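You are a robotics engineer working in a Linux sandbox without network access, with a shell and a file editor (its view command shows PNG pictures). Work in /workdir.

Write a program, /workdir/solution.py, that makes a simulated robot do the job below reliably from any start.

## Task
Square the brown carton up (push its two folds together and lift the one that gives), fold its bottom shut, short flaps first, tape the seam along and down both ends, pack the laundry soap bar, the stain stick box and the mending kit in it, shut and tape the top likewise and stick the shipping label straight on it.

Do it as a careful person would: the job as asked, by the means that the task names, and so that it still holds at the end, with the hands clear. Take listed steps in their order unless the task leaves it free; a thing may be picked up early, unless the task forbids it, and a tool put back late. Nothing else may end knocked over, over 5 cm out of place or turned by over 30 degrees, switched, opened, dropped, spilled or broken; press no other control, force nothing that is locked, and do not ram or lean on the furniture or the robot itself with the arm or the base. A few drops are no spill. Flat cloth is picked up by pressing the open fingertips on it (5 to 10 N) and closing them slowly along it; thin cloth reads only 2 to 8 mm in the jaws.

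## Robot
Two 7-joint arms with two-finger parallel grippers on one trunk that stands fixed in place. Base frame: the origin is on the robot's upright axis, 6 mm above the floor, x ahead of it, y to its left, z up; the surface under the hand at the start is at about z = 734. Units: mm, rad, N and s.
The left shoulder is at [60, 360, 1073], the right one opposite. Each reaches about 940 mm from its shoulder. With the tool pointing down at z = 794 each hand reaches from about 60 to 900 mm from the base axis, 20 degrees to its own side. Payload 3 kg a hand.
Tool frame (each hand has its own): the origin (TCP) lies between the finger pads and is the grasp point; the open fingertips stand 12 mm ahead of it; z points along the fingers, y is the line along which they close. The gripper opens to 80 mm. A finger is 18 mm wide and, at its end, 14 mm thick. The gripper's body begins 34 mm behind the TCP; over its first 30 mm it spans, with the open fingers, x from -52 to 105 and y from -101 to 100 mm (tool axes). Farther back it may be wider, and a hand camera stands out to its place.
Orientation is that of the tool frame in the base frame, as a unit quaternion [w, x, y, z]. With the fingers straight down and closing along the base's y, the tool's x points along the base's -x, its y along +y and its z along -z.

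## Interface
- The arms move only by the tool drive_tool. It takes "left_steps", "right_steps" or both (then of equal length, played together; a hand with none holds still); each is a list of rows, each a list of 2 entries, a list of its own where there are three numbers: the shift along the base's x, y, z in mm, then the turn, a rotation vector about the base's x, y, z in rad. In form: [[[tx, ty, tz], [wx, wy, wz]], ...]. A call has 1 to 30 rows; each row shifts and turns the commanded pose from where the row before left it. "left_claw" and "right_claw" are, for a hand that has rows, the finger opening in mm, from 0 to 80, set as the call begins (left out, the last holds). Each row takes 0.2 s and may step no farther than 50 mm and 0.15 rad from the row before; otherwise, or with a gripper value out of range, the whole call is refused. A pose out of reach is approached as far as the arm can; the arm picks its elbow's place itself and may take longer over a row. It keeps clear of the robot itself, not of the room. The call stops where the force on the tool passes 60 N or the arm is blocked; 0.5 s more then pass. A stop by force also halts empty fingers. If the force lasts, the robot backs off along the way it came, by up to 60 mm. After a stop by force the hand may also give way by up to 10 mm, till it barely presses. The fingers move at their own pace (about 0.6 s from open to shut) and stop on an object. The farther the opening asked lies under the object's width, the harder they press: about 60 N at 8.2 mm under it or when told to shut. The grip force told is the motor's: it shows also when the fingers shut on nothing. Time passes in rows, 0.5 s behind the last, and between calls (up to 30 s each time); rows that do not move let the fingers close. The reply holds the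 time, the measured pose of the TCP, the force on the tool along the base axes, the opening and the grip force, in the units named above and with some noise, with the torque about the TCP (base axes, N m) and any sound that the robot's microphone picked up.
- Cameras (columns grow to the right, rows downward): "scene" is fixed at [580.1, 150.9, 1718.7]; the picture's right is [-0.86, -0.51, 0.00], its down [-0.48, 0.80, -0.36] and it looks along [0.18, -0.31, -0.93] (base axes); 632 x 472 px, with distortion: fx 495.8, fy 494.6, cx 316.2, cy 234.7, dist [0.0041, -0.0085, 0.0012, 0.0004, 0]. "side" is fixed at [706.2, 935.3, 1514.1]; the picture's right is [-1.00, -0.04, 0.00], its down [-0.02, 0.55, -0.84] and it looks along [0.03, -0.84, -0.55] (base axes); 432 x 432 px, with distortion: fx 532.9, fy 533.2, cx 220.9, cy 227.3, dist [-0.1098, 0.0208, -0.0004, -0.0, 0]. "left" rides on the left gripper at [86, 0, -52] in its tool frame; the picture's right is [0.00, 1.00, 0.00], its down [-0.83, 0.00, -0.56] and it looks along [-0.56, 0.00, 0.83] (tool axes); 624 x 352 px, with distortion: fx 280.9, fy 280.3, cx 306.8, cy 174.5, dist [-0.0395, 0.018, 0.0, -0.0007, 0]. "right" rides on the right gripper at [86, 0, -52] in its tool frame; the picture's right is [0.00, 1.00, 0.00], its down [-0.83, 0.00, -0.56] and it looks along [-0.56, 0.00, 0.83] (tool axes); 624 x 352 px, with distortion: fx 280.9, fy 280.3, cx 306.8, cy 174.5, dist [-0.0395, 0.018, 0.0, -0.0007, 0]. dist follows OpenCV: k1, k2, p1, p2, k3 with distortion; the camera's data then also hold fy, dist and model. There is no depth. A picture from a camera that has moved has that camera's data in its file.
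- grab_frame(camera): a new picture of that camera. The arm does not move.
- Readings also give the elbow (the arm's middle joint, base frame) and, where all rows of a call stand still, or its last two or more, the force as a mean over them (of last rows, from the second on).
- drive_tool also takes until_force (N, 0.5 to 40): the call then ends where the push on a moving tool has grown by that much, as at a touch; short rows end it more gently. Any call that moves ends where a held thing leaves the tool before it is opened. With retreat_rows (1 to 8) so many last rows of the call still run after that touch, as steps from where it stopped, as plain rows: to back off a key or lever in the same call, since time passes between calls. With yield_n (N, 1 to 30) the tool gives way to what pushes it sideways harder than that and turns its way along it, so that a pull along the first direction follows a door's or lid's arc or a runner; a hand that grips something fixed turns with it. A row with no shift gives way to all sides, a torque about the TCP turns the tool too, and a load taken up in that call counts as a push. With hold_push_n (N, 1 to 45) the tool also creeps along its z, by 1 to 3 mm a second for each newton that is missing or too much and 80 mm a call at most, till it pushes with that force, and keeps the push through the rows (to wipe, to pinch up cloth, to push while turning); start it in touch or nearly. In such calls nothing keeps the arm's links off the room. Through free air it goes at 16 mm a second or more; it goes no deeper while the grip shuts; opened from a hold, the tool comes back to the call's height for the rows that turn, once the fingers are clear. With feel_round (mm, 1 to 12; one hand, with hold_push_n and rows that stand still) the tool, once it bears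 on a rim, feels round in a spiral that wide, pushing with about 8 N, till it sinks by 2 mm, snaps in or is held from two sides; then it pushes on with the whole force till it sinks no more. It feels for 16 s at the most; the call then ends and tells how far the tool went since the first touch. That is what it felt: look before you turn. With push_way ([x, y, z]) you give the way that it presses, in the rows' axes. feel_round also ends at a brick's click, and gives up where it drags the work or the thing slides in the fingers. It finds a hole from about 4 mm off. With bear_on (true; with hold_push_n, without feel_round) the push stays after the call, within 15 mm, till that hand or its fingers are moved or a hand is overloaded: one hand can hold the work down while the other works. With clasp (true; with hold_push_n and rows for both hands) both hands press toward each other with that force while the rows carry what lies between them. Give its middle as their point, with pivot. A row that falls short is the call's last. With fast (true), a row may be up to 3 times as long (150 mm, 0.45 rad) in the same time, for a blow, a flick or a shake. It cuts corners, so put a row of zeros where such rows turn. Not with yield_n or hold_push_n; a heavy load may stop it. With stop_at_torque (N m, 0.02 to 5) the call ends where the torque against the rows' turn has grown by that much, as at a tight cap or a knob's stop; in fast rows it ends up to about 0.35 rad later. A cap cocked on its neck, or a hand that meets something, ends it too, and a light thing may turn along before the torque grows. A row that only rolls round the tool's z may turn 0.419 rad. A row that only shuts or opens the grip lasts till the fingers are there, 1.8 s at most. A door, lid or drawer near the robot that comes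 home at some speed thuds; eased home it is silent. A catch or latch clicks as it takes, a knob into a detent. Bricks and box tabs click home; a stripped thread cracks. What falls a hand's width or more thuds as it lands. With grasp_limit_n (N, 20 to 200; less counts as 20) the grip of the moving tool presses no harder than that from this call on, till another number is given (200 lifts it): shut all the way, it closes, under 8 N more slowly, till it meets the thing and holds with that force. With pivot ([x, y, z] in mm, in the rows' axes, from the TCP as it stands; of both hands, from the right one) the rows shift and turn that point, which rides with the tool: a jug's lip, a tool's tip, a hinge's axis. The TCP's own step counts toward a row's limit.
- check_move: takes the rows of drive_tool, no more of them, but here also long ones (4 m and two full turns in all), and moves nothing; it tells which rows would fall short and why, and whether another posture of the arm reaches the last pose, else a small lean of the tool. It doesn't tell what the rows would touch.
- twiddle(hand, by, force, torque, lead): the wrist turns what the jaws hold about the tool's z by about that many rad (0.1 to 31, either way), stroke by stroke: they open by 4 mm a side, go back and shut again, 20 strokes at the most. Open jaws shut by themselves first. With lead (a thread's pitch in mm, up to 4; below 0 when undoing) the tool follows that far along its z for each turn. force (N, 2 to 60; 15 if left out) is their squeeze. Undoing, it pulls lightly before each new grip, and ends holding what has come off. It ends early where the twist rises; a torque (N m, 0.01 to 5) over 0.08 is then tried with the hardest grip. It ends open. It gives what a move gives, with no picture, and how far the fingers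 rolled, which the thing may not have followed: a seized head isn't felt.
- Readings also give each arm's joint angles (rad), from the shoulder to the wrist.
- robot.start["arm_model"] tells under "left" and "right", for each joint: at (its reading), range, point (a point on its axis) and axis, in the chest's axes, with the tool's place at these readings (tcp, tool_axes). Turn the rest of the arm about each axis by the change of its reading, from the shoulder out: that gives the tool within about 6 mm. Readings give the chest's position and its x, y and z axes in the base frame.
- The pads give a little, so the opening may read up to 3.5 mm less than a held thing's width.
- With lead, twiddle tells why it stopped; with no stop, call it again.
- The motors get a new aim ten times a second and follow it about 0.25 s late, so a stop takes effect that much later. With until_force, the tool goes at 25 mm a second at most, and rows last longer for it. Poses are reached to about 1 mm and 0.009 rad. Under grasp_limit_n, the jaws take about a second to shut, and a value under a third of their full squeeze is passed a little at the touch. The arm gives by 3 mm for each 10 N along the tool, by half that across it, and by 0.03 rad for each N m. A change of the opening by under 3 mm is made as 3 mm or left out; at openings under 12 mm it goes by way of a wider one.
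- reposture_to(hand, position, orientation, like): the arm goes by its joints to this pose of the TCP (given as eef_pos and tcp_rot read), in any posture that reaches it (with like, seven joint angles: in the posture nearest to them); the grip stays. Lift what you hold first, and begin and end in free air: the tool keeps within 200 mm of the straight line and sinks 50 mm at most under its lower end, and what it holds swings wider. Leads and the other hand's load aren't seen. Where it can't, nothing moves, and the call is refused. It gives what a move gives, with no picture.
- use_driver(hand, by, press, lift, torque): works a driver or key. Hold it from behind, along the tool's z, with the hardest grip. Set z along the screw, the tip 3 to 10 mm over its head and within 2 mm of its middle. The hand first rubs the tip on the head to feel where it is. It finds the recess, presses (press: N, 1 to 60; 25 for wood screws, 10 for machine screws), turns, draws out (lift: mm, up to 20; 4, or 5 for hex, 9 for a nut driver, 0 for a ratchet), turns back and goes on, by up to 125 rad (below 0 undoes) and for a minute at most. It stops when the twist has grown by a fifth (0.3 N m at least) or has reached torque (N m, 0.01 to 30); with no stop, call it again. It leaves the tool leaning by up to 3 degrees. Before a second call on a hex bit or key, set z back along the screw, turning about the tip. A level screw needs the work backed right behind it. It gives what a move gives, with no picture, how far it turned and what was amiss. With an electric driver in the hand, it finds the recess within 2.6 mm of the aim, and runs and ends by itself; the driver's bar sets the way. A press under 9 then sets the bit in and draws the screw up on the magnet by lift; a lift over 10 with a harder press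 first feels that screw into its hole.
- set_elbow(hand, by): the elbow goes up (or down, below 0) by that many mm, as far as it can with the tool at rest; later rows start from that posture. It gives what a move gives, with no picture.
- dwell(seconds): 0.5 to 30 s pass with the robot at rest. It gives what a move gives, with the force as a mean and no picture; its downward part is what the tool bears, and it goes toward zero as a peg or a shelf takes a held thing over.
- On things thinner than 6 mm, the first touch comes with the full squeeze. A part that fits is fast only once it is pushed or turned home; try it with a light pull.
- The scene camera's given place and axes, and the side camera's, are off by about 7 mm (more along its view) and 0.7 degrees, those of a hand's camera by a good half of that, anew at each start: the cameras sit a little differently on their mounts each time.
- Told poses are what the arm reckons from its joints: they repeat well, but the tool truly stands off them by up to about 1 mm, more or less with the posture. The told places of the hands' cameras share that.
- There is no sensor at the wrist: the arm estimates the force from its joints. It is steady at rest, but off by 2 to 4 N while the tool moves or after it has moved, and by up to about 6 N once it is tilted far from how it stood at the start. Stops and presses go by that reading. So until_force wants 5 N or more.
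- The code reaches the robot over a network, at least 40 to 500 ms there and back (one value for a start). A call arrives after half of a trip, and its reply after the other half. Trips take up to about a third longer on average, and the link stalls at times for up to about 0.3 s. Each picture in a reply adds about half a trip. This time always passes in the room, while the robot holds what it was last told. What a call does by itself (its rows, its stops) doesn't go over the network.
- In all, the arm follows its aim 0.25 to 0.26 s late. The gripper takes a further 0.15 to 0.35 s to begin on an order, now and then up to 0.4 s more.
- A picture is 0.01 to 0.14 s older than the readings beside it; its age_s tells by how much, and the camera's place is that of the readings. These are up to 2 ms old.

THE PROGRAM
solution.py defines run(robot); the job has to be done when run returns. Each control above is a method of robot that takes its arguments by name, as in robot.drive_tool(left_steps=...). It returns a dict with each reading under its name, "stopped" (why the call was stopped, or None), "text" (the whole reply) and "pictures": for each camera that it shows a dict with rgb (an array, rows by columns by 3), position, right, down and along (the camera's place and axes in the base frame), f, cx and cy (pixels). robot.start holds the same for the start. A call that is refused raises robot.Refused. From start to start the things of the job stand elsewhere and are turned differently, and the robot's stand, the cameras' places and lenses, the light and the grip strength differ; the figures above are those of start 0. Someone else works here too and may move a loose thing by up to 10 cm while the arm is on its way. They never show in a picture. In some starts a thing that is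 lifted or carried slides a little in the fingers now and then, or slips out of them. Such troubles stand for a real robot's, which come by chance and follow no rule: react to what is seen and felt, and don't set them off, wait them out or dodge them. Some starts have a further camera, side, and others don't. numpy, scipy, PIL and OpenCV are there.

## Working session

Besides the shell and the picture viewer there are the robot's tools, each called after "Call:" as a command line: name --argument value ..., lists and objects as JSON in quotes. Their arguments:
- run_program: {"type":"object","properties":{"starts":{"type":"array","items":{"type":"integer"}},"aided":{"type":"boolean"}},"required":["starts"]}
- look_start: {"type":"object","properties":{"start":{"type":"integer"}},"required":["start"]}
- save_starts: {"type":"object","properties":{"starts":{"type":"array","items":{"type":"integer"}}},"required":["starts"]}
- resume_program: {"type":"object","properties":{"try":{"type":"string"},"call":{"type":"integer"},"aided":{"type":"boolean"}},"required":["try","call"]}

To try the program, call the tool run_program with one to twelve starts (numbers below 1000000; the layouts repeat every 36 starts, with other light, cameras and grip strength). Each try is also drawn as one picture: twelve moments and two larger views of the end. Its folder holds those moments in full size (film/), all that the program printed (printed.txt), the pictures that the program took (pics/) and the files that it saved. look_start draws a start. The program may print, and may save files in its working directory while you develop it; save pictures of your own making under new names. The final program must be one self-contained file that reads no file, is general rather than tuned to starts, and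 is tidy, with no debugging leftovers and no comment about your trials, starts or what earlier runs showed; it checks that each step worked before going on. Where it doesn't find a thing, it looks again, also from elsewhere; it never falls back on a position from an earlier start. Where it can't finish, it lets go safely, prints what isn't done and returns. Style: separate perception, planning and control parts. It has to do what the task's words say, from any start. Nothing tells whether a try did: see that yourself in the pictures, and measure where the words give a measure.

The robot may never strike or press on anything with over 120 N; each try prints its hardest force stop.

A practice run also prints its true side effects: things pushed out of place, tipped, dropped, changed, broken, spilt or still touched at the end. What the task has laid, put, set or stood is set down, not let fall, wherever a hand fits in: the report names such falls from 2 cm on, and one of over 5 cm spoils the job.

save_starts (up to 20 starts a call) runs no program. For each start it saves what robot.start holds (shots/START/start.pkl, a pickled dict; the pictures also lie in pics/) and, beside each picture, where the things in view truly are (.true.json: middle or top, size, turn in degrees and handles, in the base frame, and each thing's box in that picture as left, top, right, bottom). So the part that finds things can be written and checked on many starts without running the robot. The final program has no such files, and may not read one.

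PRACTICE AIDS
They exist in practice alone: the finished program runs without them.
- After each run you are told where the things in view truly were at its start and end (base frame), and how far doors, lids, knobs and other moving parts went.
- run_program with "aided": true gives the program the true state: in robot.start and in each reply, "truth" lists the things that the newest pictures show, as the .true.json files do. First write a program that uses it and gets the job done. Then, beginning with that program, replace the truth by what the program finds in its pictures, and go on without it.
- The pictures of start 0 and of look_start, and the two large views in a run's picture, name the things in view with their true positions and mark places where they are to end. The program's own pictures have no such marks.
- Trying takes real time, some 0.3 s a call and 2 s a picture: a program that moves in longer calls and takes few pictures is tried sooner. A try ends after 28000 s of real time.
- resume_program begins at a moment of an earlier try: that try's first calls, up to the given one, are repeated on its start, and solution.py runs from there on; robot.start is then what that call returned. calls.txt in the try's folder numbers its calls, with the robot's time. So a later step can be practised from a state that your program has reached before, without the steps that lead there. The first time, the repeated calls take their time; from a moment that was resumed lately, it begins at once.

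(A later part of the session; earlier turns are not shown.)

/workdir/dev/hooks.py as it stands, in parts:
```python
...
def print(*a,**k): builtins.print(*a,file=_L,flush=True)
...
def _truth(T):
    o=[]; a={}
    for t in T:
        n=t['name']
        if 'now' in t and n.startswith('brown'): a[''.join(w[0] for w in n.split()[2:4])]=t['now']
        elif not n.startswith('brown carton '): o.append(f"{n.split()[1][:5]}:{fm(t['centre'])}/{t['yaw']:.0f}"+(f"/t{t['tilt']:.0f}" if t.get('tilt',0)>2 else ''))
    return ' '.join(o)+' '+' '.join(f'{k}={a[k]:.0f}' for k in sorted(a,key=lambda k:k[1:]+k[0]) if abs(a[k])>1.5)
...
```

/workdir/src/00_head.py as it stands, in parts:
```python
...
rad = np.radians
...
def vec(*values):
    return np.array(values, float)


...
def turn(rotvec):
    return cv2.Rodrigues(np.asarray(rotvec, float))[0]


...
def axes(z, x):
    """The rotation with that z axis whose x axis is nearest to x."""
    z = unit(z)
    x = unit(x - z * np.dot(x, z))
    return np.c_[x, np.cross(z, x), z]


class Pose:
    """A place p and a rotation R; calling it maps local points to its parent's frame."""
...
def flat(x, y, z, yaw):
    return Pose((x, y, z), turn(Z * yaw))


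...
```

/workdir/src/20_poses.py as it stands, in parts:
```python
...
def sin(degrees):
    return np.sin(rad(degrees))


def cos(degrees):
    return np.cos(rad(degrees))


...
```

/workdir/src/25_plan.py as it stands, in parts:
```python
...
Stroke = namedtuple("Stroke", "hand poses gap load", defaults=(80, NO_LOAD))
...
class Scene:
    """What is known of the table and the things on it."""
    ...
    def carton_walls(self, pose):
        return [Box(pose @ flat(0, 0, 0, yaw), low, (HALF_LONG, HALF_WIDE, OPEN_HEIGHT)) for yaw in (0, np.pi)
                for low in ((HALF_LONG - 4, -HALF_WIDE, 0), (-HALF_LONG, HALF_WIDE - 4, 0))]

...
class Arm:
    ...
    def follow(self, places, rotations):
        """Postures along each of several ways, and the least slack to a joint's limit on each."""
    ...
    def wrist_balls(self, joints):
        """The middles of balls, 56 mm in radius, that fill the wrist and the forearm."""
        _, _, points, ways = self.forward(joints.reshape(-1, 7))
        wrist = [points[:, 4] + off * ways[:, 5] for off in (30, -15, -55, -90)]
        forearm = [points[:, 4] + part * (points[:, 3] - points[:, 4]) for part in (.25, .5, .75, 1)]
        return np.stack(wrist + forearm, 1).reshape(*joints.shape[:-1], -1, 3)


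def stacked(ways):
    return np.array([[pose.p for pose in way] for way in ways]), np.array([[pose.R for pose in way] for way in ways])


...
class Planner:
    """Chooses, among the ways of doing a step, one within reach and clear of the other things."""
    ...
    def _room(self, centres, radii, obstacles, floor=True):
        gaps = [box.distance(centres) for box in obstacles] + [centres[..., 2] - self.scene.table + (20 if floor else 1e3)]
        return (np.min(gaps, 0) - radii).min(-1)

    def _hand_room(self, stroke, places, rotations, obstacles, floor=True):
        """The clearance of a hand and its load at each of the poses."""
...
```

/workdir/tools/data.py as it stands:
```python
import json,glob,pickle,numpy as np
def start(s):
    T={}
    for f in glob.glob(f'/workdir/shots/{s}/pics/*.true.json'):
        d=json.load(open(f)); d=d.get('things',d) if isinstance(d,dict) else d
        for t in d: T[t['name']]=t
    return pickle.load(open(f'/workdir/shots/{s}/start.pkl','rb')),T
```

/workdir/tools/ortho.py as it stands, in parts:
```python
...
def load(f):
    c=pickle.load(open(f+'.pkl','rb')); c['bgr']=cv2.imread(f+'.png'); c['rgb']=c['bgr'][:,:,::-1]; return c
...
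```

```bash
cd /workdir
sed -i "s/n.split()\[1\]\[:5\]/n.split()[:2][-1][:5]/" dev/hooks.py; sed -n '261,520p' src/25_plan.py
```

```text
        return self.choose(itertools.product(HANDS, spots), lambda o: [Stroke(o[0], [pressing(o[1].p, 0)], 14)],
                           self.scene.obstacles(), lambda o: self._distance(o[0], o[1].p) / 500, least=12)

    def flat_carton_press(self, shift):
        """The press on the flat carton by which it is drawn along the table."""
        carton = self.scene.poses[CARTON]
        return self.choose(itertools.product(HANDS, range(-120, 61, 30)),
                           lambda o: [Stroke(o[0], [carton @ pressing(vec(0, -60, 14) + part * shift, o[1]) for part in (0, 1)], 50)],
                           self.scene.obstacles(CARTON), lambda o: abs(o[1]) / 200)

    def _squaring_strokes(self, carton, x, slide):
        stages = [raising(x, 2, slide, 16)] + [raising(x, angle, slide) for angle in (15, 33, 45, 60, 80)]
        tube = carton @ Pose(-Y * slide)
        return [Stroke("left", [carton @ stage["left"] for stage in stages] + [tube @ backing(x, 100)], 36),
                Stroke("right", [carton @ stage["right"] for stage in stages] + [tube @ racking(x, 135)])]

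    def squaring(self, shifts, without=()):
        """How far the flat carton is shifted first, where the hands push its folds, and how far it slides as it opens."""
        carton = self.scene.poses[CARTON]
        sheet, middle = vec(2 * HALF_TUBE, LEFT_FOLD - RIGHT_FOLD, 0), Pose(Y * (LEFT_FOLD + RIGHT_FOLD) / 2)

        def strokes_of(option):
            shift, x, slide = option
            tube = carton @ Pose(shift - Y * slide)
            return ([Stroke(None, [carton @ Pose(part * shift) @ middle for part in (.5, 1)], load=edge_balls(sheet - (10, 10, 0), 10))]
                    + self._squaring_strokes(carton @ Pose(shift), x, slide)
                    + self._tumble_strokes(tube, tube, self.TUBE, *self.TUBE_GRIPS[0]))

        def cost_of(option):
            shift, x, slide = option
            pose = carton @ Pose(shift)
            shifting = 1 + np.linalg.norm(shift) / 150 + shortfall(80 - self.scene.overhang(pose @ middle, sheet), 50)
            return abs(x) / 40 + slide / 150 + (shifting if shift.any() else 0)

        return self.choose(itertools.product(shifts, (0, -12, 12), (100, 130, 160)), strokes_of,
                           self.scene.obstacles(CARTON, *without), cost_of, room=10, least=5)

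    def making_room(self):
        """The fewest loose things that have to be moved aside for squaring, and the plan for squaring then."""
        shifts = [vec(x, y, 0) for x in range(-120, 41, 20) for y in range(-60, 21, 10)]
        for count in range(5):
            for without in itertools.combinations((GUN, *GOODS), count):
                plan = self.squaring(shifts, without)
                if plan:
                    return without, plan
        raise Failure("there is no room to square the carton")

    def room_left_by(self, name, pose, strokes):
        """The clearance that a thing at that pose leaves to the strokes."""
        boxes = [Box(pose, *shape) for shape in self.scene.shapes[name]]
        return min(self._hand_room(stroke, *stacked([stroke.poses]), boxes, floor=False).min() for stroke in strokes)

    def _places(self, yaws, reach=(120, 150), pitch=30):
        """Poses on the table round the carton's present place."""
        x, y, _ = self.scene.poses[CARTON].p
        return [flat(x + dx, y + dy, self.scene.table, rad(yaw)) for dx in np.arange(-reach[0], reach[0] + 1, pitch)
                for dy in np.arange(-reach[1], reach[1] + 1, pitch) for yaw in yaws]

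    def _place_cost(self, pose, size):
        return (shortfall(22 - self.scene.overhang(pose, size), 35)
                + np.linalg.norm(pose.p - self.scene.poses[CARTON].p) / 600)

    def _footprint(self, *poses):
        return Stroke(None, poses, load=edge_balls(self.STANDING * (1, 1, 0), 20))

    def _distance(self, hand, point):
        return np.linalg.norm((point - self.arms[hand].points[1])[:2])

    def short_flap_facing(self, hand, pose):
        """A hand that has far to reach turns its camera away, so as to lean toward the robot."""
        return -1 if self._distance(hand, pose(X * SIDE[hand] * 130)) > 690 else 1

    def _short_flap_strokes(self, pose, height):
        return [Stroke(hand, [pose @ on_short_flap(hand, self.short_flap_facing(hand, pose), height, angle)
                              for angle in (-20, 90, 165)]) for hand in HANDS]

    def _tumble_strokes(self, start, goal, size, way, contact, roll):
        middles = tumbling(start, goal, size, way, 0)[::2]
        grip = Pose(contact, turn(Y * rad(roll)))
        return [Stroke(None, middles[1:], load=edge_balls(size, -size[2] / 2))] + [
            Stroke(hand, [middle @ grip @ clasping(hand, size[1] / 2 + off)
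                          for middle, off in zip(middles[:1] + middles + middles[-1:], (20, 0, 0, 0, 0, 20))], 30)
            for hand in HANDS]

    TUBE_GRIPS = [(1, vec(-22, 0, 50), -45), (1, vec(-25, 0, 55), -75)]

    def standing_up(self):
        """How the tube is clasped by its end walls and where it is stood, bottom up."""
        tube = self.scene.poses[CARTON]

        def strokes_of(option):
            return (self._tumble_strokes(tube, option[0], self.TUBE, *option[1:])
                    + self._short_flap_strokes(option[0] @ flat(0, 0, 0, np.pi / 2), OPEN_HEIGHT))

        goals = self._places((-10, 0, 15, 30), (80, 80), 40) + [tube]
        return self.choose([(goal, *grip) for goal in goals for grip in self.TUBE_GRIPS], strokes_of, self.scene.obstacles(CARTON),
                           lambda o: self._place_cost(o[0], self.TUBE[::-1]) + abs(o[0].yaw))

    FLIP_CONTACTS = (vec(-35, 0, 55), vec(-40, 0, 40))

    def flipping(self, half, way=None):
        """One of the two quarter turns, clasped by the long walls, that turn the carton over."""
        start, size = self.scene.poses[CARTON], self.STANDING[::-1] if half else self.STANDING
        goals = self._places((-10, 0, 10), (60, 30)) + [start]
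        options = [(goal, sense, self.FLIP_CONTACTS[half] * (sense, 1, 1), roll - 45 * sense)
                   for goal in goals for sense in ([way] if way else (1, -1)) for roll in (-45, -20, 0)]
        return self.choose(options, lambda o: self._tumble_strokes(start, o[0], size, *o[1:]),
                           self.scene.obstacles(CARTON), lambda o: self._place_cost(o[0], size[::-1]))

    def tape_stroke(self, carton, height, hold):
        way = TAPE_APPROACH + TAPE_UP[-1:] + TAPE_ALONG + TAPE_DOWN[-1:] + TAPE_LEAVE
        poses = [(carton + Z * height) @ gun_at(*station) @ hold for station in way]
        return Stroke("right", poses, 22, carried(GUN_BALLS, hold.inverse()))

    def gun_grip(self):
        """How the gun is held; the plan's option is the hand's pose in the gun's frame."""
        gun = self.scene.poses[GUN]
        holds = {holding_gun(back, lean): lean / 25 for back, lean in ((0, 0), (0, 7), (0, 13), (22, 22), (26, 32))}
        return self.choose(holds, lambda hold: [Stroke("right", [gun @ hold + Z * up for up in (90, 0, 150)], 56)],
                           self.scene.obstacles(GUN), holds.get)

    def taping_place(self, height):
        """Where the carton stands, seam toward the robot, to have its long flaps shut and taped."""
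        hold, grip = self.gun_grip_apart()

        def strokes_of(pose):
            strokes = [self._footprint(pose), self.tape_stroke(pose, height, hold),
                       Stroke("left", [pose @ straddling(height), pose @ steadying(height)])]
            strokes += [Stroke(hand, [pose @ on_long_flap(hand, height, angle) for angle in (-20, 95)], 60) for hand in HANDS]
            if height == OPEN_HEIGHT:
                return strokes + self._tumble_strokes(pose, flat(*pose.p, 0), self.STANDING, 1, self.FLIP_CONTACTS[0], -65)[1:]
            return strokes + [Stroke("left", [(pose + Z * height) @ step for step in laying(0)[::7]], 0)]

        def cost_of(pose):
            return self._place_cost(pose, self.STANDING) + shortfall(self._room_beside(pose, height + 50, grip), 20)

        return self.choose(self._places((-10, 0, 10, 20, 30, 40)), strokes_of, self.scene.obstacles(CARTON), cost_of)

    def gun_grip_apart(self):
        carton = self.scene.poses.pop(CARTON)
        plan = self.gun_grip()
        self.scene.poses[CARTON] = carton
        if plan is None:
            raise Failure("the tape gun is out of reach")
        return plan.option, plan.strokes[0]

    def _room_beside(self, carton, height, stroke):
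        box = Box(carton, (-HALF_LONG, -HALF_WIDE, 0), (HALF_LONG, HALF_WIDE, height))
        return self._hand_room(stroke, *stacked([stroke.poses]), [box]).min()

    def packing_place(self):
        """Where the open carton stands to be packed and have its short flaps folded, and which hand packs."""
        goods = [self.scene.poses[name].p + 20 * Z for name in GOODS if name in self.scene.poses]

        def strokes_of(option):
            pose, hand = option
            return ([self._footprint(pose)] + self._short_flap_strokes(pose, SHUT_HEIGHT)
                    + [Stroke(hand, [pose @ stowing(name, up) for name in (SOAP, STICK) for up in (200, 0)], 50)])

        def cost_of(option):
            pose, hand = option
            box = Box(pose, -self.STANDING * (.5, .5, 0), self.STANDING * (.5, .5, 1))
            return (self._place_cost(pose, self.STANDING) + abs(pose.yaw - np.pi / 2) / 2
                    + shortfall(770 - self._distance(hand, pose.p), 10) + shortfall(960 - self._distance("left", pose.p), 10)
                    + sum(shortfall(box.distance(good), 170) + max(self._distance(hand, good) - 790, 0) / 150
                          + max(110 - box.distance(good + 150 * unit(self.arms[hand].points[1] - good)), 0) / 100 for good in goods))

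        return self.choose(itertools.product(self._places((75, 90, 105, 120)), HANDS), strokes_of, self.scene.obstacles(CARTON), cost_of)

    def turning(self, goal, height):
        """How the carton, pinched by a long flap, is slid and turned to the goal."""
        start, obstacles = self.scene.poses[CARTON], self.scene.obstacles(CARTON)
        nearer = wrap(goal.yaw - start.yaw, np.pi)

        def way_of(via, angle):
            turned = [flat(*via.p, start.yaw + part * angle) for part in np.linspace(0, 1, 9)]
            return [start] + turned + [Pose(goal.p, turned[-1].R)]

        def strokes_of(option):
            way, hand, side, facing = option
            return [Stroke(hand, [pose @ pinching_flap(side, facing, height) for pose in way], 50)]

        def cost_of(way):
            detour = np.linalg.norm(way[1].p - start.p) + np.linalg.norm(way[1].p - goal.p)
            return detour / 400 + shortfall(60 - max(self.scene.overhang(pose, self.STANDING) for pose in way[1::2]), 60)

        for angle in (nearer, nearer - np.copysign(np.pi, nearer)):
            ways = [way_of(via, angle) for via in self._places([0], (100, 140), 20)]
            plan = self.choose(ways, lambda way: [self._footprint(*way[1:-1])], obstacles, cost_of)
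            for hand in ("right", "left") if plan else ():
                pinch = self.choose(itertools.product([plan.option], [hand], (1, -1), (1, -1)), strokes_of, obstacles)
                if pinch:
                    return pinch
        return None

    GRIPS = [(end, lean, play) for lean in (26, 15, 5) for end in (0, np.pi) for play in (20, 12)]

    def _grip_stroke(self, hand, name, pose, end, lean, play):
        pose = pose @ flat(0, 0, 0, end)
        way = [eyeing_good(name)] + [holding_good(name, lean) + Z * up for up in (40, 0)]
        return Stroke(hand, [pose @ step for step in way], GOODS[name][1] + play)

    def good_grip(self, hand, name):
        return self.choose(self.GRIPS, lambda o: [self._grip_stroke(hand, name, self.scene.poses[name], *o)],
                           self.scene.obstacles(name), lambda o: -o[1] / 15 - o[2] / 20, room=10, least=4)

    def dragging_free(self, packer, name):
        """How a good that the packing hand cannot take is drawn to where it can."""
        return self._dragging(name, self.GRIPS[::2], lambda pose, grip: [self._grip_stroke(packer, name, pose, *grip)],
                              lambda pose, grip: -grip[1] / 30)

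    def dragging_aside(self, name, strokes):
        """How a good is drawn out of the way of the strokes."""
        return self._dragging(name, [None], lambda pose, _: [],
                              lambda pose, _: shortfall(self.room_left_by(name, pose, strokes) - 12, 10))

    def _dragging(self, name, variants, strokes_there, cost_there):
        """Where there is no free way, the good may nudge the other goods along."""
        pose, size = self.scene.poses[name], GOODS[name]
        outline = edge_balls(size * (1, 1, 0), 10)

        def strokes_of(option):
            shift, variant = option
            return ([Stroke(None, [pose + part * shift for part in np.linspace(.2, 1, 5)], load=outline)]
                    + strokes_there(pose + shift, variant))

        def cost_of(option):
            shift, variant = option
            return np.linalg.norm(shift) / 80 + cost_there(pose + shift, variant) + shortfall(-self.scene.overhang(pose + shift, size), 15)

        def press_of(option):
            hand, yaw, lean, off = option
            spot = pose(off, 0, size[2])
            press = pressing(spot, yaw, sin(lean) * unit((spot - self.arms[hand].points[1]) * (1, 1, 0)))
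            return [Stroke(hand, [press + part * plan.option[0] for part in (0, .5, 1)], 14)]

        shifts = [length * vec(cos(way), sin(way), 0) for length in range(30, 241, 30) for way in range(0, 360, 15)]
        presses = list(itertools.product(HANDS, range(-180, 180, 20), (0, 13), (0, -24, 24)))
        for obstacles in (self.scene.obstacles(name), self.scene.obstacles(*GOODS)):
            plan = self.choose(itertools.product(shifts, variants), strokes_of, obstacles, cost_of, room=18)
            press = plan and self.choose(presses, press_of, obstacles, lambda o: abs(o[1]) / 300 + o[2] / 10 + abs(o[3]) / 30)
            if press:
                return press
        return None

    def label_spot(self, side):
        return self.scene.poses[CARTON] @ Pose((0, side * 44, SHUT_HEIGHT))

    def labelling(self):
        """Which hand peels and lays the label, and how far it is swung aside."""
        def strokes_of(option):
            hand, swing = option
            return [Stroke(hand, [self.scene.poses[LABEL] @ pose for pose in peeling(swing)]
                           + [self.label_spot(1) @ pose for pose in laying(swing)], 24)]

        return self.choose(itertools.product(HANDS, range(-45, 46, 15)), strokes_of, self.scene.obstacles(CARTON, LABEL),
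                           lambda o: abs(o[1]) / 60)
```

```bash
cd /workdir; cat tools/pp.py; cat > /tmp/t.py <<'E'
import glob,pickle
exec(''.join(open(f).read() for f in sorted(glob.glob('/workdir/src/*.py'))))
np.set_printoptions(precision=0,suppress=True,linewidth=150)
st=pickle.load(open(sorted(glob.glob('/workdir/shots/*/start.pkl'))[0],'rb'))
sc=Scene(); sc.table=735; P=Planner(st,sc)
for hand,c in (('left',(540,-100,90)),('right',(540,-100,90)),('left',(500,-160,105)),('right',(580,-160,75))):
  pose=flat(c[0],c[1],735,rad(c[2])); walls=sc.carton_walls(pose)
  for lean,y in ((15,45),(20,48),(25,51),(30,57)):
    o=[]
    for x,z,roll in ((23,42,15),(-23,42,-15),(21,42,12),(-21,42,-12),(0,64,0)):
        R=turn(-Y*rad(roll))@axes(vec(0,sin(lean),-cos(lean)),-Y)
        s=Stroke(hand,[pose@Pose((x,y,z+up),R) for up in (150,120,90,60,30,0)],50)
        pl,ro=stacked([s.poses]); q,sl=P.arms[hand].follow(pl,ro)
        ends=[walls[0],walls[2]]; sides=[walls[1],walls[3]]
        o.append(f"e{P._hand_room(s,pl,ro,ends).min():.0f} s{P._hand_room(s,pl,ro,sides).min():.0f} w{P._room(P.arms[hand].wrist_balls(q),56,walls).min():.0f}")
    print(hand,c,lean,' | '.join(o))
E
python3 /tmp/t.py
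```

```text
import sys,time; sys.path[:0]=['/workdir/tools']
from data import *
for f in ('00_head','10_vision','20_poses','25_plan'): exec(open(f'/workdir/src/{f}.py').read())
np.set_printoptions(precision=2,suppress=True,linewidth=170)
import os; WHY=int(os.environ.get('WHY',0)); exec(open('/workdir/dev/why.py').read())
LAY=pickle.load(open('/workdir/dev/layouts.pkl','rb'))
def setup(s):
    st,T=start(s); l=LAY[s]; sc=Scene(); sc.table=l['table']; sc.top=l['top']
    sc.poses={CARTON:flat(*l['carton']),GUN:flat(*l['gun']),LABEL:flat(*l['label']),BOARD:flat(*l['board']),**{n:flat(*v) for n,v in l['goods'].items()}}
    for n in (CARTON,LABEL): sc.poses[n]=flat(*sc.poses[n].p,wrap(sc.poses[n].yaw,np.pi))
    return sc,Planner(st,sc)
def rate(P,plan,obs):
    if plan is None: return 'NONE'
    sl=[];ro=[]
    for s in plan.strokes:
        p,R=stacked([s.poses]); ro.append(P._hand_room(s,p,R,obs).min())
        if s.hand: q,m=P.arms[s.hand].follow(p,R); sl.append(m[0]); ro.append(P._room(P.arms[s.hand].wrist_balls(q),56,obs).min())
    return '' if min(sl)>.24 and min(ro)>9 else f'[{min(sl):.2f} {min(ro):.0f}]'.replace('0.','.')
ps=lambda p:f'{p.p[0]:.0f},{p.p[1]:.0f},{np.degrees(p.yaw):.0f}'
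def test(s):
    sc,P=setup(s); o=[f'{s:2d}']; t0=time.time(); ob=lambda *a: sc.obstacles(CARTON,*a)
    try:
        wo,q=P.making_room(); o+=['sq',str(q.option[0][:2]),str(q.option[1:]),*[w[:4].upper() for w in wo],rate(P,q,ob(*wo))]
        for n in wo:
            if n==GUN: sc.poses[n]=next(sc.poses[n]+(-Y*d) for d in range(20,150,10) if P.room_left_by(n,sc.poses[n]+(-Y*d),q.strokes)>15)
            else: d=P.dragging_aside(n,q.strokes).strokes[0].poses; sc.poses[n]=sc.poses[n]+(d[-1].p-d[0].p)
        c=sc.poses[CARTON]; sc.set_carton(c@Pose(q.option[0]-Y*(q.option[2]-10)),P.TUBE)
        q=P.standing_up(); o+=['up',rate(P,q,ob())]; sc.set_carton(q.option[0]@flat(0,0,0,np.pi/2),P.STANDING)
        q=P.taping_place(OPEN_HEIGHT); o+=['T',rate(P,q,ob())]; T=q.option; o+=[ps(T)]
        q=P.turning(T,OPEN_HEIGHT); o+=['t',rate(P,q,ob())]; sc.set_carton(T,P.STANDING)
        q=P.gun_grip(); o+=['g',rate(P,q,sc.obstacles(GUN)),f'{np.degrees(np.arcsin(q.option.R[0,2])):.0f}']
        q=P.flipping(0); o+=['f',rate(P,q,ob())]; sc.set_carton(q.option[0],P.STANDING[::-1])
        q=P.flipping(1,q.option[1]); o+=[rate(P,q,ob())]; sc.set_carton(q.option[0],P.STANDING)
        q=P.packing_place(); o+=['P',rate(P,q,ob())]; T,h=q.option; o+=[h[0].upper()]
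        q=P.turning(T,SHUT_HEIGHT); o+=['t',rate(P,q,ob())]; sc.set_carton(T,P.STANDING)
        left=list(GOODS)
        while left:
            c=[n for n in left if n!=KIT or len(left)==1]
            n=next((n for n in c if P.good_grip(h,n)),None)
            if n: o+=[n[:1]+rate(P,P.good_grip(h,n),sc.obstacles(n))]
            else:
                n=c[0]; q=P.dragging_free(h,n); o+=[n[:1]+'DRAG'+rate(P,q,sc.obstacles(n))]
            left.remove(n); del sc.poses[n]
        q=P.taping_place(SHUT_HEIGHT); o+=['T',rate(P,q,ob())]; T=q.option
        q=P.turning(T,SHUT_HEIGHT); o+=['t',rate(P,q,ob())]; sc.set_carton(T,P.STANDING)
        q=P.labelling(); o+=['L',rate(P,q,ob(LABEL))]; o+=[q.option[0][0],str(q.option[1])]
    except (AttributeError,Failure) as e: o+=['!!',str(e)[:30]]
    return ' '.join(x for x in o if x)+f' {time.time()-t0:.0f}s'
if __name__=='__main__':
    from multiprocessing import Pool
    with Pool(1 if WHY else 2) as p:
        for l in p.imap(test,[int(a) for a in sys.argv[1:]] or range(36)): print(l,flush=True)
left (540, -100, 90) 15 e10 s1 w24 | e10 s1 w-5 | e9 s1 w25 | e9 s1 w0 | e18 s1 w38
left (540, -100, 90) 20 e10 s1 w28 | e10 s1 w-3 | e8 s1 w28 | e8 s1 w2 | e18 s1 w39
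left (540, -100, 90) 25 e9 s2 w32 | e9 s2 w-2 | e8 s2 w33 | e8 s2 w3 | e18 s2 w38
left (540, -100, 90) 30 e8 s3 w35 | e8 s3 w-2 | e7 s4 w32 | e7 s4 w3 | e18 s6 w35
right (540, -100, 90) 15 e10 s1 w-13 | e10 s1 w22 | e9 s1 w-9 | e9 s1 w22 | e18 s1 w30
right (540, -100, 90) 20 e10 s1 w-12 | e10 s1 w26 | e8 s1 w-8 | e8 s1 w22 | e18 s1 w29
right (540, -100, 90) 25 e9 s2 w-12 | e9 s2 w22 | e8 s2 w-9 | e8 s2 w18 | e18 s2 w27
right (540, -100, 90) 30 e8 s3 w-14 | e8 s3 w17 | e7 s4 w-11 | e7 s4 w14 | e18 s6 w24
left (500, -160, 105) 15 e10 s1 w29 | e10 s1 w-22 | e9 s1 w28 | e9 s1 w-16 | e18 s1 w27
left (500, -160, 105) 20 e10 s1 w33 | e10 s1 w-20 | e8 s1 w26 | e8 s1 w-15 | e18 s1 w26
left (500, -160, 105) 25 e9 s2 w28 | e9 s2 w-19 | e8 s2 w22 | e8 s2 w-14 | e18 s2 w24
left (500, -160, 105) 30 e8 s3 w19 | e8 s3 w-19 | e7 s4 w18 | e7 s4 w-14 | e18 s6 w20
right (580, -160, 75) 15 e10 s1 w-16 | e10 s1 w23 | e9 s1 w-12 | e9 s1 w22 | e18 s1 w27
right (580, -160, 75) 20 e10 s1 w-15 | e10 s1 w23 | e8 s1 w-11 | e8 s1 w19 | e18 s1 w26
right (580, -160, 75) 25 e9 s2 w-15 | e9 s2 w19 | e8 s2 w-12 | e8 s2 w15 | e18 s2 w24
right (580, -160, 75) 30 e8 s3 w-17 | e8 s3 w14 | e7 s4 w-14 | e7 s4 w10 | e18 s6 w21
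```

```bash
cd /workdir; cat src/10_vision.py
```

```text
# ----------------------------------------------------------------------------
# Perception: pictures, colours, and models fitted to outlines
# ----------------------------------------------------------------------------

TABLE_CHROMA = vec(-.11, -.25)
HUES = {"table": (68, 146, .09), "brown": (8, 42, .30), "yellow": (42, 64, .33),
        "teal": (152, 197, .25), "blue": (198, 245, .28), "purple": (255, 330, .15)}
EVIDENCE = {
    "card": (-.6, {"table": -1, "yellow": .3, "brown": 1}),
    "blue": (-1, {"blue": 1}),
    "roll": (-.3, {"table": -1, "brown": 1, "blue": .3}),
    "label": (-1, {"white": 1}),
    "feeder": (.3, {"table": -1, "brown": -1, "yellow": -1, "dark": 1}),
    SOAP: (-.4, {"table": -1, "pale": .5, "brown": -.05, "purple": -1, "teal": -1, "yellow": 1}),
    STICK: (-.2, {"table": -1, "pale": .5, "brown": -1, "yellow": -1, "purple": -1, "teal": 1}),
    KIT: (-.2, {"table": -1, "pale": .5, "brown": -1, "yellow": -1, "teal": -1, "purple": 1}),
}

Part = namedtuple("Part", "stuff corners")
Fit = namedtuple("Fit", "values support count")


class View:
    """A picture of a hand camera; mount is that camera's shared error estimate."""

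    def __init__(self, picture, mount, gap, chroma=None):
        self.raw = picture["rgb"].astype(np.float32) / 255
        self.told = Pose(picture["position"], np.c_[picture["right"], picture["down"], picture["along"]])
        self.focal = vec(picture["f"], picture.get("fy", picture["f"]))
        self.centre = vec(picture["cx"], picture["cy"])
        self.dist = vec(*picture.get("dist", [0] * 5))
        self.mount = mount
        self.chroma = self._table_chroma(chroma)
        red, blue = np.exp(TABLE_CHROMA - self.chroma)
        self.rgb = cv2.GaussianBlur(self.raw * np.float32([red, 1, blue]), (0, 0), .8)
        self.seen = self._beside_fingers(gap)
        self.colours = self._classify()
        self._evidence = {}

    def _table_chroma(self, earlier):
        small = cv2.resize(self.raw, None, fx=.25, fy=.25, interpolation=cv2.INTER_AREA).reshape(-1, 3) + .02
        chroma = np.log(small[:, [0, 2]] / small[:, 1:2])
        green = (chroma.sum(1) < -.15) & (chroma[:, 0] < .03) & (small[:, 1] > .2) & (small[:, 1] < .98)
        if green.mean() > .08:
            return np.median(chroma[green], 0)
        return TABLE_CHROMA if earlier is None else earlier

    def _beside_fingers(self, gap):
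        seen = np.ones(self.raw.shape[:2], np.uint8)
        for side in (1, -1):
            finger = np.r_[block((-15, 15), (-7, 21), [18]), block((-16, 16), (-6, 36), [-40])] + Y * gap / 2
            outline = self._to_pixels(CAMERA.local(finger * (1, side, 1)))
            cv2.fillConvexPoly(seen, cv2.convexHull(outline.astype(np.int32)), 0)
        return seen > 0

    def _classify(self):
        hue, saturation, value = cv2.split(cv2.cvtColor(self.rgb, cv2.COLOR_RGB2HSV))
        found = {name: (hue >= low) & (hue < high) & (saturation > least) & (value > .07)
                 for name, (low, high, least) in HUES.items()}
        level = np.median(value[found["table"]]) if found["table"].any() else .6
        found["lit table"] = found["table"] & (value > .55 * level)
        found["dark"] = ~found["table"] & (value < .35 * level)
        found["pale"] = (saturation < .33) & (value > np.where(found["table"], 1.35, .9) * level)
        white = (saturation < .22) & (value > np.where(found["table"], 1.3, .95) * level)
        found["white"] = cv2.morphologyEx(white.astype(np.uint8), cv2.MORPH_CLOSE, np.ones((3, 3))) > 0
        return {name: mask & self.seen for name, mask in found.items()}

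    def evidence(self, stuff):
        """For each pixel, from -1 to 1, how much it looks like that stuff."""
        if stuff not in self._evidence:
            other, weights = EVIDENCE[stuff]
            image = np.float32(other) * self.seen
            for colour, weight in weights.items():
                image[self.colours[colour]] = weight
            self._evidence[stuff] = image
        return self._evidence[stuff]

    @property
    def camera(self):
        return self.told @ Pose(self.mount[:3], turn(self.mount[3:]))

    def _to_pixels(self, points):
        x, y = np.clip(points[:, :2] / np.maximum(points[:, 2:], 1), -3, 3).T
        k1, k2, p1, p2, k3 = self.dist
        r = np.minimum(x * x + y * y, 2.2)
        gain = 1 + r * (k1 + r * (k2 + r * k3))
        bent = np.c_[x * gain + 2 * p1 * x * y + p2 * (r + 2 * x * x), y * gain + 2 * p2 * x * y + p1 * (r + 2 * y * y)]
        return bent * self.focal + self.centre

    def project(self, points):
        points = np.asarray(points, float)
        return self._to_pixels(self.camera.local(points.reshape(-1, 3))).reshape(*points.shape[:-1], 2)

    def on_level(self, pixel, z):
        """The point at height z that shows at that pixel."""
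        matrix = np.r_[np.c_[np.diag(self.focal), self.centre], [Z]]
        x, y = cv2.undistortPoints(np.float64([[pixel]]), matrix, self.dist).ravel()
        origin, ray = self.camera.p, self.camera.R @ (x, y, 1)
        return origin + ray * (z - origin[2]) / min(ray[2], -1e-3)

    def at(self, image, points):
        return sample(image, self.project(points))

    def blobs(self, colour, z, most=3):
        """Where the largest patches of a colour lie, if they are at height z."""
        mask = cv2.morphologyEx(self.colours[colour].astype(np.uint8), cv2.MORPH_OPEN, np.ones((3, 3)))
        _, _, stats, middles = cv2.connectedComponentsWithStats(cv2.dilate(mask, np.ones((5, 5))))
        order = 1 + np.argsort(-stats[1:, cv2.CC_STAT_AREA])[:most]
        return [self.on_level(middles[k], z) for k in order if stats[k, cv2.CC_STAT_AREA] > 90]


def sample(image, pixels):
    spots = np.float32(pixels).reshape(-1, pixels.shape[-2], 2)
    found = cv2.remap(np.float32(image), spots, None, cv2.INTER_LINEAR)
    return found.reshape(pixels.shape[:-1] + image.shape[2:])


def coverage(parts, views):
    """The evidence inside the parts' silhouettes, summed over the views."""
    total = 0.
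    for view, stuff in itertools.product(views, {part.stuff for part in parts}):
        image = view.evidence(stuff)
        outlines = [view.project(part.corners) for part in parts if part.stuff == stuff]
        low = np.clip(np.vstack(outlines).min(0), 0, image.shape[::-1]).astype(int)
        high = np.clip(np.vstack(outlines).max(0) + 1, 0, image.shape[::-1]).astype(int)
        window = image[low[1]:high[1], low[0]:high[0]]
        if window.size:
            mask = np.zeros(window.shape, np.uint8)
            for outline in outlines:
                cv2.fillConvexPoly(mask, cv2.convexHull(np.int32(8 * (outline - low))), 1, shift=3)
            total += cv2.mean(window, mask)[0] * cv2.countNonZero(mask)
    return total


def search(model, guesses, steps, views):
    """The model's values that cover the most evidence, climbing from the best guesses."""
    def score(values):
        return coverage(model(values), views)

    def climb(values):
        best = score(values)
        for scale in (1, .5, .25):
            moves = [sign * scale * move for move in np.diag(steps) if move.any() for sign in (1, -1)]
            for _ in range(20):
                scores = [score(values + move) for move in moves]
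                if max(scores) <= best:
                    break
                values, best = values + moves[int(np.argmax(scores))], max(scores)
        return values

    return max(map(climb, sorted(np.array(guesses, float), key=score, reverse=True)[:4]), key=score)


def silhouette(parts, view):
    """Points along the outline: their weights on the corners, pixels, outward normals and stuffs."""
    pixels = [view.project(part.corners) for part in parts]
    hulls = [cv2.convexHull(np.float32(p), returnPoints=False).ravel() for p in pixels]
    corners = np.vstack([part.corners for part in parts])
    pick = np.split(np.eye(len(corners)), np.cumsum([len(p) for p in pixels])[:-1])
    weights, ways, stuffs = [], [], []
    covered = {part.stuff: np.zeros(view.seen.shape, np.uint8) for part in parts}
    for part, spots, hull, rows in zip(parts, pixels, hulls, pick):
        first = len(weights)
        for a, b in zip(hull, np.roll(hull, -1)):
            count = int(np.clip(np.linalg.norm(spots[b] - spots[a]) / 5, 1, 60))
            for t in (np.arange(count) + .5) / count:
                weights.append((1 - t) * rows[a] + t * rows[b])
                ways.append(unit(part.corners[b] - part.corners[a]))
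                stuffs.append(part.stuff)
        outline = view.project(np.array(weights[first:]) @ corners)
        cv2.fillPoly(covered[part.stuff], [np.int32(8 * outline)], 1, shift=3)
    weights, stuffs = np.array(weights), np.array(stuffs)
    spots = view.project(weights @ corners)
    normals = (view.project(weights @ corners + ways) - spots) @ [[0, -1], [1, 0]]
    normals /= np.linalg.norm(normals, axis=1, keepdims=True) + 1e-9
    keep = sample(view.seen, spots[:, None] + vec(-4, 4)[:, None] * normals[:, None]).min(1) > .99
    for stuff, mask in covered.items():
        keep &= (stuffs != stuff) | (sample(mask, spots + 2.5 * normals) < .01)
    return weights[keep], spots[keep], normals[keep], stuffs[keep]


def find_edges(view, spots, normals, stuffs, reach):
    """Where the stuff ends along each normal, and whether it does so within reach pixels."""
    offsets = np.arange(-reach - 3.5, reach + 4)
    lines = spots[:, None] + offsets[:, None] * normals[:, None]
    profiles = np.zeros(lines.shape[:2])
    for stuff in set(stuffs):
        profiles[stuffs == stuff] = sample(view.evidence(stuff), lines[stuffs == stuff])
    drops = np.lib.stride_tricks.sliding_window_view(profiles, 8, 1) @ vec(1, 1, 1, 1, -1, -1, -1, -1) / 4
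    places = np.arange(-reach, reach + 1)
    best = np.argmax(drops - .2 * np.abs(places) / reach, 1)
    rough = spots + places[best, None] * normals
    colours = sample(view.raw, rough[:, None] + np.linspace(-2.5, 2.5, 21)[:, None] * normals[:, None])
    change = colours[:, :1] - colours[:, -1:]
    inside = np.sum((colours - colours[:, -1:]) * change, 2) / (np.sum(change ** 2, 2) + 1e-6)
    fine = 5.25 * (np.clip(inside, 0, 1).mean(1) - .5)
    return rough + fine[:, None] * normals, drops[np.arange(len(best)), best] > .7


def fit(model, values, spreads, views, reaches=(9, 5, 3)):
    """Fits the model's outline to the edges seen; spreads say how well the values are known."""
    prior = values = np.array(values, float)
    for reach in reaches:
        sightings, total = [], 0
        for view in views:
            weights, spots, normals, stuffs = silhouette(model(values), view)
            total += len(spots)
            if len(spots):
                edges, found = find_edges(view, spots, normals, stuffs, reach)
                sightings.append((view, weights[found], edges[found], normals[found]))

        def misfit(scaled):
            corners = np.vstack([part.corners for part in model(prior + scaled * spreads)])
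            gaps = [np.sum((view.project(w @ corners) - e) * n, 1) for view, w, e, n in sightings]
            return np.concatenate([scaled] + [np.sign(gap) * np.sqrt(np.log1p(gap ** 2)) for gap in gaps])

        solved = least_squares(misfit, (values - prior) / spreads, max_nfev=25)
        values = prior + solved.x * spreads
    close = int(np.sum(np.abs(solved.fun[len(values):]) < 1.2))
    return Fit(values, close / max(total, 1), close)


def placed(parts, values, table):
    pose = flat(values[0], values[1], table, values[2])
    return [Part(part.stuff, pose(part.corners)) for part in parts]


def good_parts(name):
    length, width, height = GOODS[name]
    return [Part(name, block((-length / 2, length / 2), (-width / 2, width / 2), (0, height)))]


def flat_carton_parts():
    def panel(half, left, right):
        return Part("card", np.array([(x, y, z + dz) for x in (-half, half) for y, z in (left, right) for dz in (-2, 2)]))

    return [panel(HALF_TUBE, (118, 2), (-118, 2)), panel(HALF_TUBE - 4, (-122, 2), (-288, 8)),
            panel(HALF_TUBE - 4, (118, 6), (-48, 12)), panel(HALF_TUBE, (-52, 12), (-288, 12)),
            panel(50.5, (LEFT_FOLD, 6), (-50, 12)), panel(50.5, (-50, 12), (RIGHT_FOLD, 12))]


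def tube_parts(angle):
    """The opened carton lying on a long wall, its end walls raised to that angle."""
    top = vec(0, -170 * np.cos(angle), 8 + 170 * np.sin(angle))
    long_walls = block((-HALF_TUBE, HALF_TUBE), (-120, 120), [0])
    end_walls = block((4 - HALF_TUBE, HALF_TUBE - 4), (-HALF_LONG, HALF_LONG), [2])
    return [Part("card", np.r_[long_walls, long_walls + top, end_walls, end_walls + top - 4 * Z])]


def standing_parts(height, skew, long_flaps=(), short_flaps=()):
    """The standing carton up to the height of its shut top, and its raised flaps (angles inward)."""
    shapes = [block((-HALF_LONG, HALF_LONG), (-HALF_WIDE, HALF_WIDE), (0, height - 4))]
    for side, angle in zip((1, -1), long_flaps):
        shapes.append(Pose((0, side * 87, height - 2), turn(X * side * angle))(block((-119, 119), (-2, 2), (0, FLAP))))
    for side, angle in zip((1, -1), short_flaps):
        shapes.append(Pose((side * 122, 0, height - 6), turn(-Y * side * angle))(block((-2, 2), (-83, 83), (0, FLAP))))
    return [Part("card", corners + skew * corners[:, 1:2] * X) for corners in shapes]


GUN_PARTS = [Part("blue", block((-153, -22), (-28, -8), (13, 45))), Part("blue", drum(*GUN_HUB[:2], 37, [GUN_HUB[2]])),
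             Part("roll", drum(*GUN_HUB[:2], 53.5, (5, 53)))]
LABEL_PART = Part("label", block((-LABEL_LONG / 2, LABEL_LONG / 2), (-LABEL_WIDE / 2, LABEL_WIDE / 2), [0]))
FEEDER_PARTS = [Part("label", LABEL_PART.corners + Z * FEEDER_HEIGHT),
                Part("feeder", block((-33, 85), (-60, 60), (0, FEEDER_HEIGHT)))]


def locate(parts, guesses, views, table, step=8., least=.45):
    """The pose on the table at which the parts match the views, or None."""
    def model(values):
        return placed(parts, values, table)

    if not len(guesses):
        return None
    size = np.ptp(np.vstack([part.corners for part in parts]), axis=0).max()
    rough = search(model, guesses, (step, step, 2 * step / size), views)
    found = fit(model, rough, vec(15, 15, .2), views)
    if found.support < least or found.count < 14 or coverage(model(found.values), views) <= 0:
        return None
    return flat(found.values[0], found.values[1], table, found.values[2])


def guesses_at(points, anchor, yaws):
    """Poses at which a thing's point anchor lies at one of the points."""
    return [(*(point - turn(Z * yaw) @ anchor)[:2], yaw) for point in points for yaw in rad(yaws)]


def find_flat_carton(views, table):
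    middles = [point for view in views for point in view.blobs("brown", table + 10, 2)]
    guesses = guesses_at(middles, Y * (LEFT_FOLD + RIGHT_FOLD) / 2, np.arange(-45, 46, 15))
    return locate(flat_carton_parts(), guesses, views, table, 20.)


def find_good(name, views, table):
    colour = {SOAP: "yellow", STICK: "teal", KIT: "purple"}[name]
    middles = [point for view in views for point in view.blobs(colour, table + 20)]
    return locate(good_parts(name), guesses_at(middles, 0 * X, np.arange(0, 180, 20)), views, table)


def find_gun(views, table):
    hubs = [point for view in views for point in view.blobs("blue", table + GUN_HUB[2])]
    return locate(GUN_PARTS, guesses_at(hubs, GUN_HUB, np.arange(-90, 91, 6)), views, table, least=.35)


def find_label(views, table):
    middles = [point for view in views for colour, height in (("white", FEEDER_HEIGHT), ("dark", 45))
               for point in view.blobs(colour, table + height, 5)]
    return locate(FEEDER_PARTS, guesses_at(middles, 0 * X, np.arange(-60, 61, 15)), views, table)


def ground_map(views, colour, points):
    """The share of the views seeing each point that show the colour there."""
    seeing = sum(view.at(view.seen, points) for view in views)
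    return sum(view.at(view.colours[colour], points) for view in views) / np.maximum(seeing, 1)


def ground_grid(table):
    return np.stack(np.meshgrid(np.arange(250, 1300, 4.), np.arange(-900, 700, 4.), [table]), -1)[:, :, 0]


def find_table_top(views, table):
    """The convex outline of the table's top as far as it is seen, or None."""
    grid = ground_grid(table)
    top = cv2.morphologyEx(np.uint8(ground_map(views, "lit table", grid) > .3), cv2.MORPH_OPEN, np.ones((9, 9)))
    _, patches, stats, _ = cv2.connectedComponentsWithStats(top)
    large = (stats[:, cv2.CC_STAT_AREA] > 2500)[patches] & (top > 0)
    return cv2.convexHull(np.float32(grid[large][:, :2])) if large.any() else None


def find_board(views, table):
    """The middle of the foot of the instruction board, x toward its back, or None."""
    grid = ground_grid(table)[::2]
    top = ground_map(views, "table", grid)
    white = ground_map(views, "white", grid) + ground_map(views, "pale", grid) > .5

    def run(mask, first, last):
        return np.all([np.roll(mask, -k, 1) for k in range(first, last)], 0)

    def members(angle):
        depth = points[:, :2] @ (np.cos(angle), np.sin(angle))
        near = np.abs(depth[:, None] - depth) < 7
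        return near[np.argmax(near.sum(1))]

    points = grid[run(top > .3, -8, -3) & run(~white, -1, 0) & run(white, 0, 2) & run(top < .2, 2, 30)]
    if len(points) < 15:
        return None
    line = points[max(map(members, rad(np.arange(-40, 41))), key=np.sum)]
    slope = np.polyfit(line[:, 1], line[:, 0], 1)[0]
    return flat(*line.mean(0), -np.arctan(slope))


PARTS = {CARTON: flat_carton_parts(), GUN: GUN_PARTS, LABEL: FEEDER_PARTS, **{name: good_parts(name) for name in GOODS}}


def find(name, views, table):
    if name in GOODS:
        return find_good(name, views, table)
    return {CARTON: find_flat_carton, GUN: find_gun, LABEL: find_label, BOARD: find_board}[name](views, table)


def in_sight(name, pose, views):
    corners = pose(np.vstack([part.corners for part in PARTS[name]]))
    return any(view.at(view.seen, corners).mean() > .6 for view in views)


def track(name, pose, views):
    """The thing's exact pose if it still lies about where it was, else None."""
    found = fit(lambda values: placed(PARTS[name], values, pose.p[2]), (*pose.p[:2], pose.yaw), vec(3, 3, .05), views)
    return flat(*found.values[:2], pose.p[2], found.values[2]) if found.support > .6 and found.count > 20 else None


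def calibrate(views, mounts, carton, table, height_doubt):
    """Fits the cameras' mounts, in place, so that all views agree on the flat carton; gives its pose."""
    def model(values):
        for mount, error in zip(mounts, values[4:].reshape(-1, 6)):
            mount[:] = error
        return placed(PARTS[CARTON], values, values[3])

    spreads = np.r_[15, 15, .1, height_doubt, np.tile((3, 3, 4, .006, .006, .006), len(mounts))]
    values = fit(model, np.r_[carton.p[:2], carton.yaw, table, np.zeros(6 * len(mounts))], spreads, views, (16, 9, 5, 3)).values
    model(values)
    return flat(values[0], values[1], values[3], values[2])


def fit_tube(views, pose):
    """The opened carton's pose and the angle of its end walls in degrees, or None."""
    def model(values):
        return placed(tube_parts(values[3]), values, pose.p[2])

    guesses = [(*pose(0, y, 0)[:2], pose.yaw, angle) for y in (-40, 0, 40) for angle in rad(np.arange(10, 131, 10))]
    found = fit(model, search(model, guesses, (10, 10, .05, .08), views), vec(15, 15, .1, .2), views)
    if found.support < .5:
        return None
    return flat(*found.values[:2], pose.p[2], found.values[2]), np.degrees(found.values[3])


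Standing = namedtuple("Standing", "pose skew long_flaps")


def fit_standing(views, pose, height, long_flaps, short_flaps):
    """The standing carton's pose, how far it is out of square and its long flaps' angles; or None."""
    def model(values):
        return placed(standing_parts(height, values[3], values[4:6], values[6:]), values, pose.p[2])

    flaps = rad([*long_flaps, *short_flaps])
    guess = np.r_[pose.p[:2], wrap(pose.yaw - rad(50), np.pi) + rad(50), 0, flaps]
    rough = search(model, [guess], np.r_[10, 10, .06, 0, .15 * (flaps > 0)], views)
    found = fit(model, rough, np.r_[15, 15, .1, .05, np.full(len(flaps), .1)], views)
    if found.support < .5:
        return None
    return Standing(flat(*found.values[:2], pose.p[2], found.values[2]), np.degrees(found.values[3]), np.degrees(found.values[4:6]))


def short_flap_angle(views, pose, height, side):
    """The angle in degrees at which a folded short flap's free edge stands out against the carton's dark inside."""
    def contrast(angle, view, brightness):
        flap = pose @ Pose((side * 122, 0, height - 6), turn(-Y * side * rad(angle)))
        edge, inner = (view.project(flap(np.linspace((0, -75, radius), (0, 75, radius), 31))) for radius in (FLAP, FLAP - 10))
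        normal = unit((edge[-1] - edge[0]) @ [[0, -1], [1, 0]])
        normal *= 2.5 * np.sign(normal @ (inner[15] - edge[15]))
        return np.mean(sample(brightness, edge + normal) - sample(brightness, edge - normal))

    images = [np.log(view.rgb[..., 0] + .05) for view in views]
    return max(range(30, 126), key=lambda angle: sum(contrast(angle, *pair) for pair in zip(views, images)))


def new_in_carton(before, after, carton, name):
    """Whether the later view into the carton shows a new patch about as large as that good."""
    grid = carton(np.stack(np.meshgrid(np.arange(-114, 115, 2.), np.arange(-80, 81, 2.), [45]), -1)[:, :, 0])
    change = np.log(after.at(after.rgb, grid) + .04) - np.log(before.at(before.rgb, grid) + .04)
    brighter = cv2.blur(change - np.median(change, (0, 1)), (5, 5)).max(-1) > .25
    areas = cv2.connectedComponentsWithStats(cv2.morphologyEx(np.uint8(brighter), cv2.MORPH_OPEN, np.ones((7, 7))))[2][1:, cv2.CC_STAT_AREA]
    return 4 * areas.max(initial=0) / np.prod(GOODS[name][:2])
```

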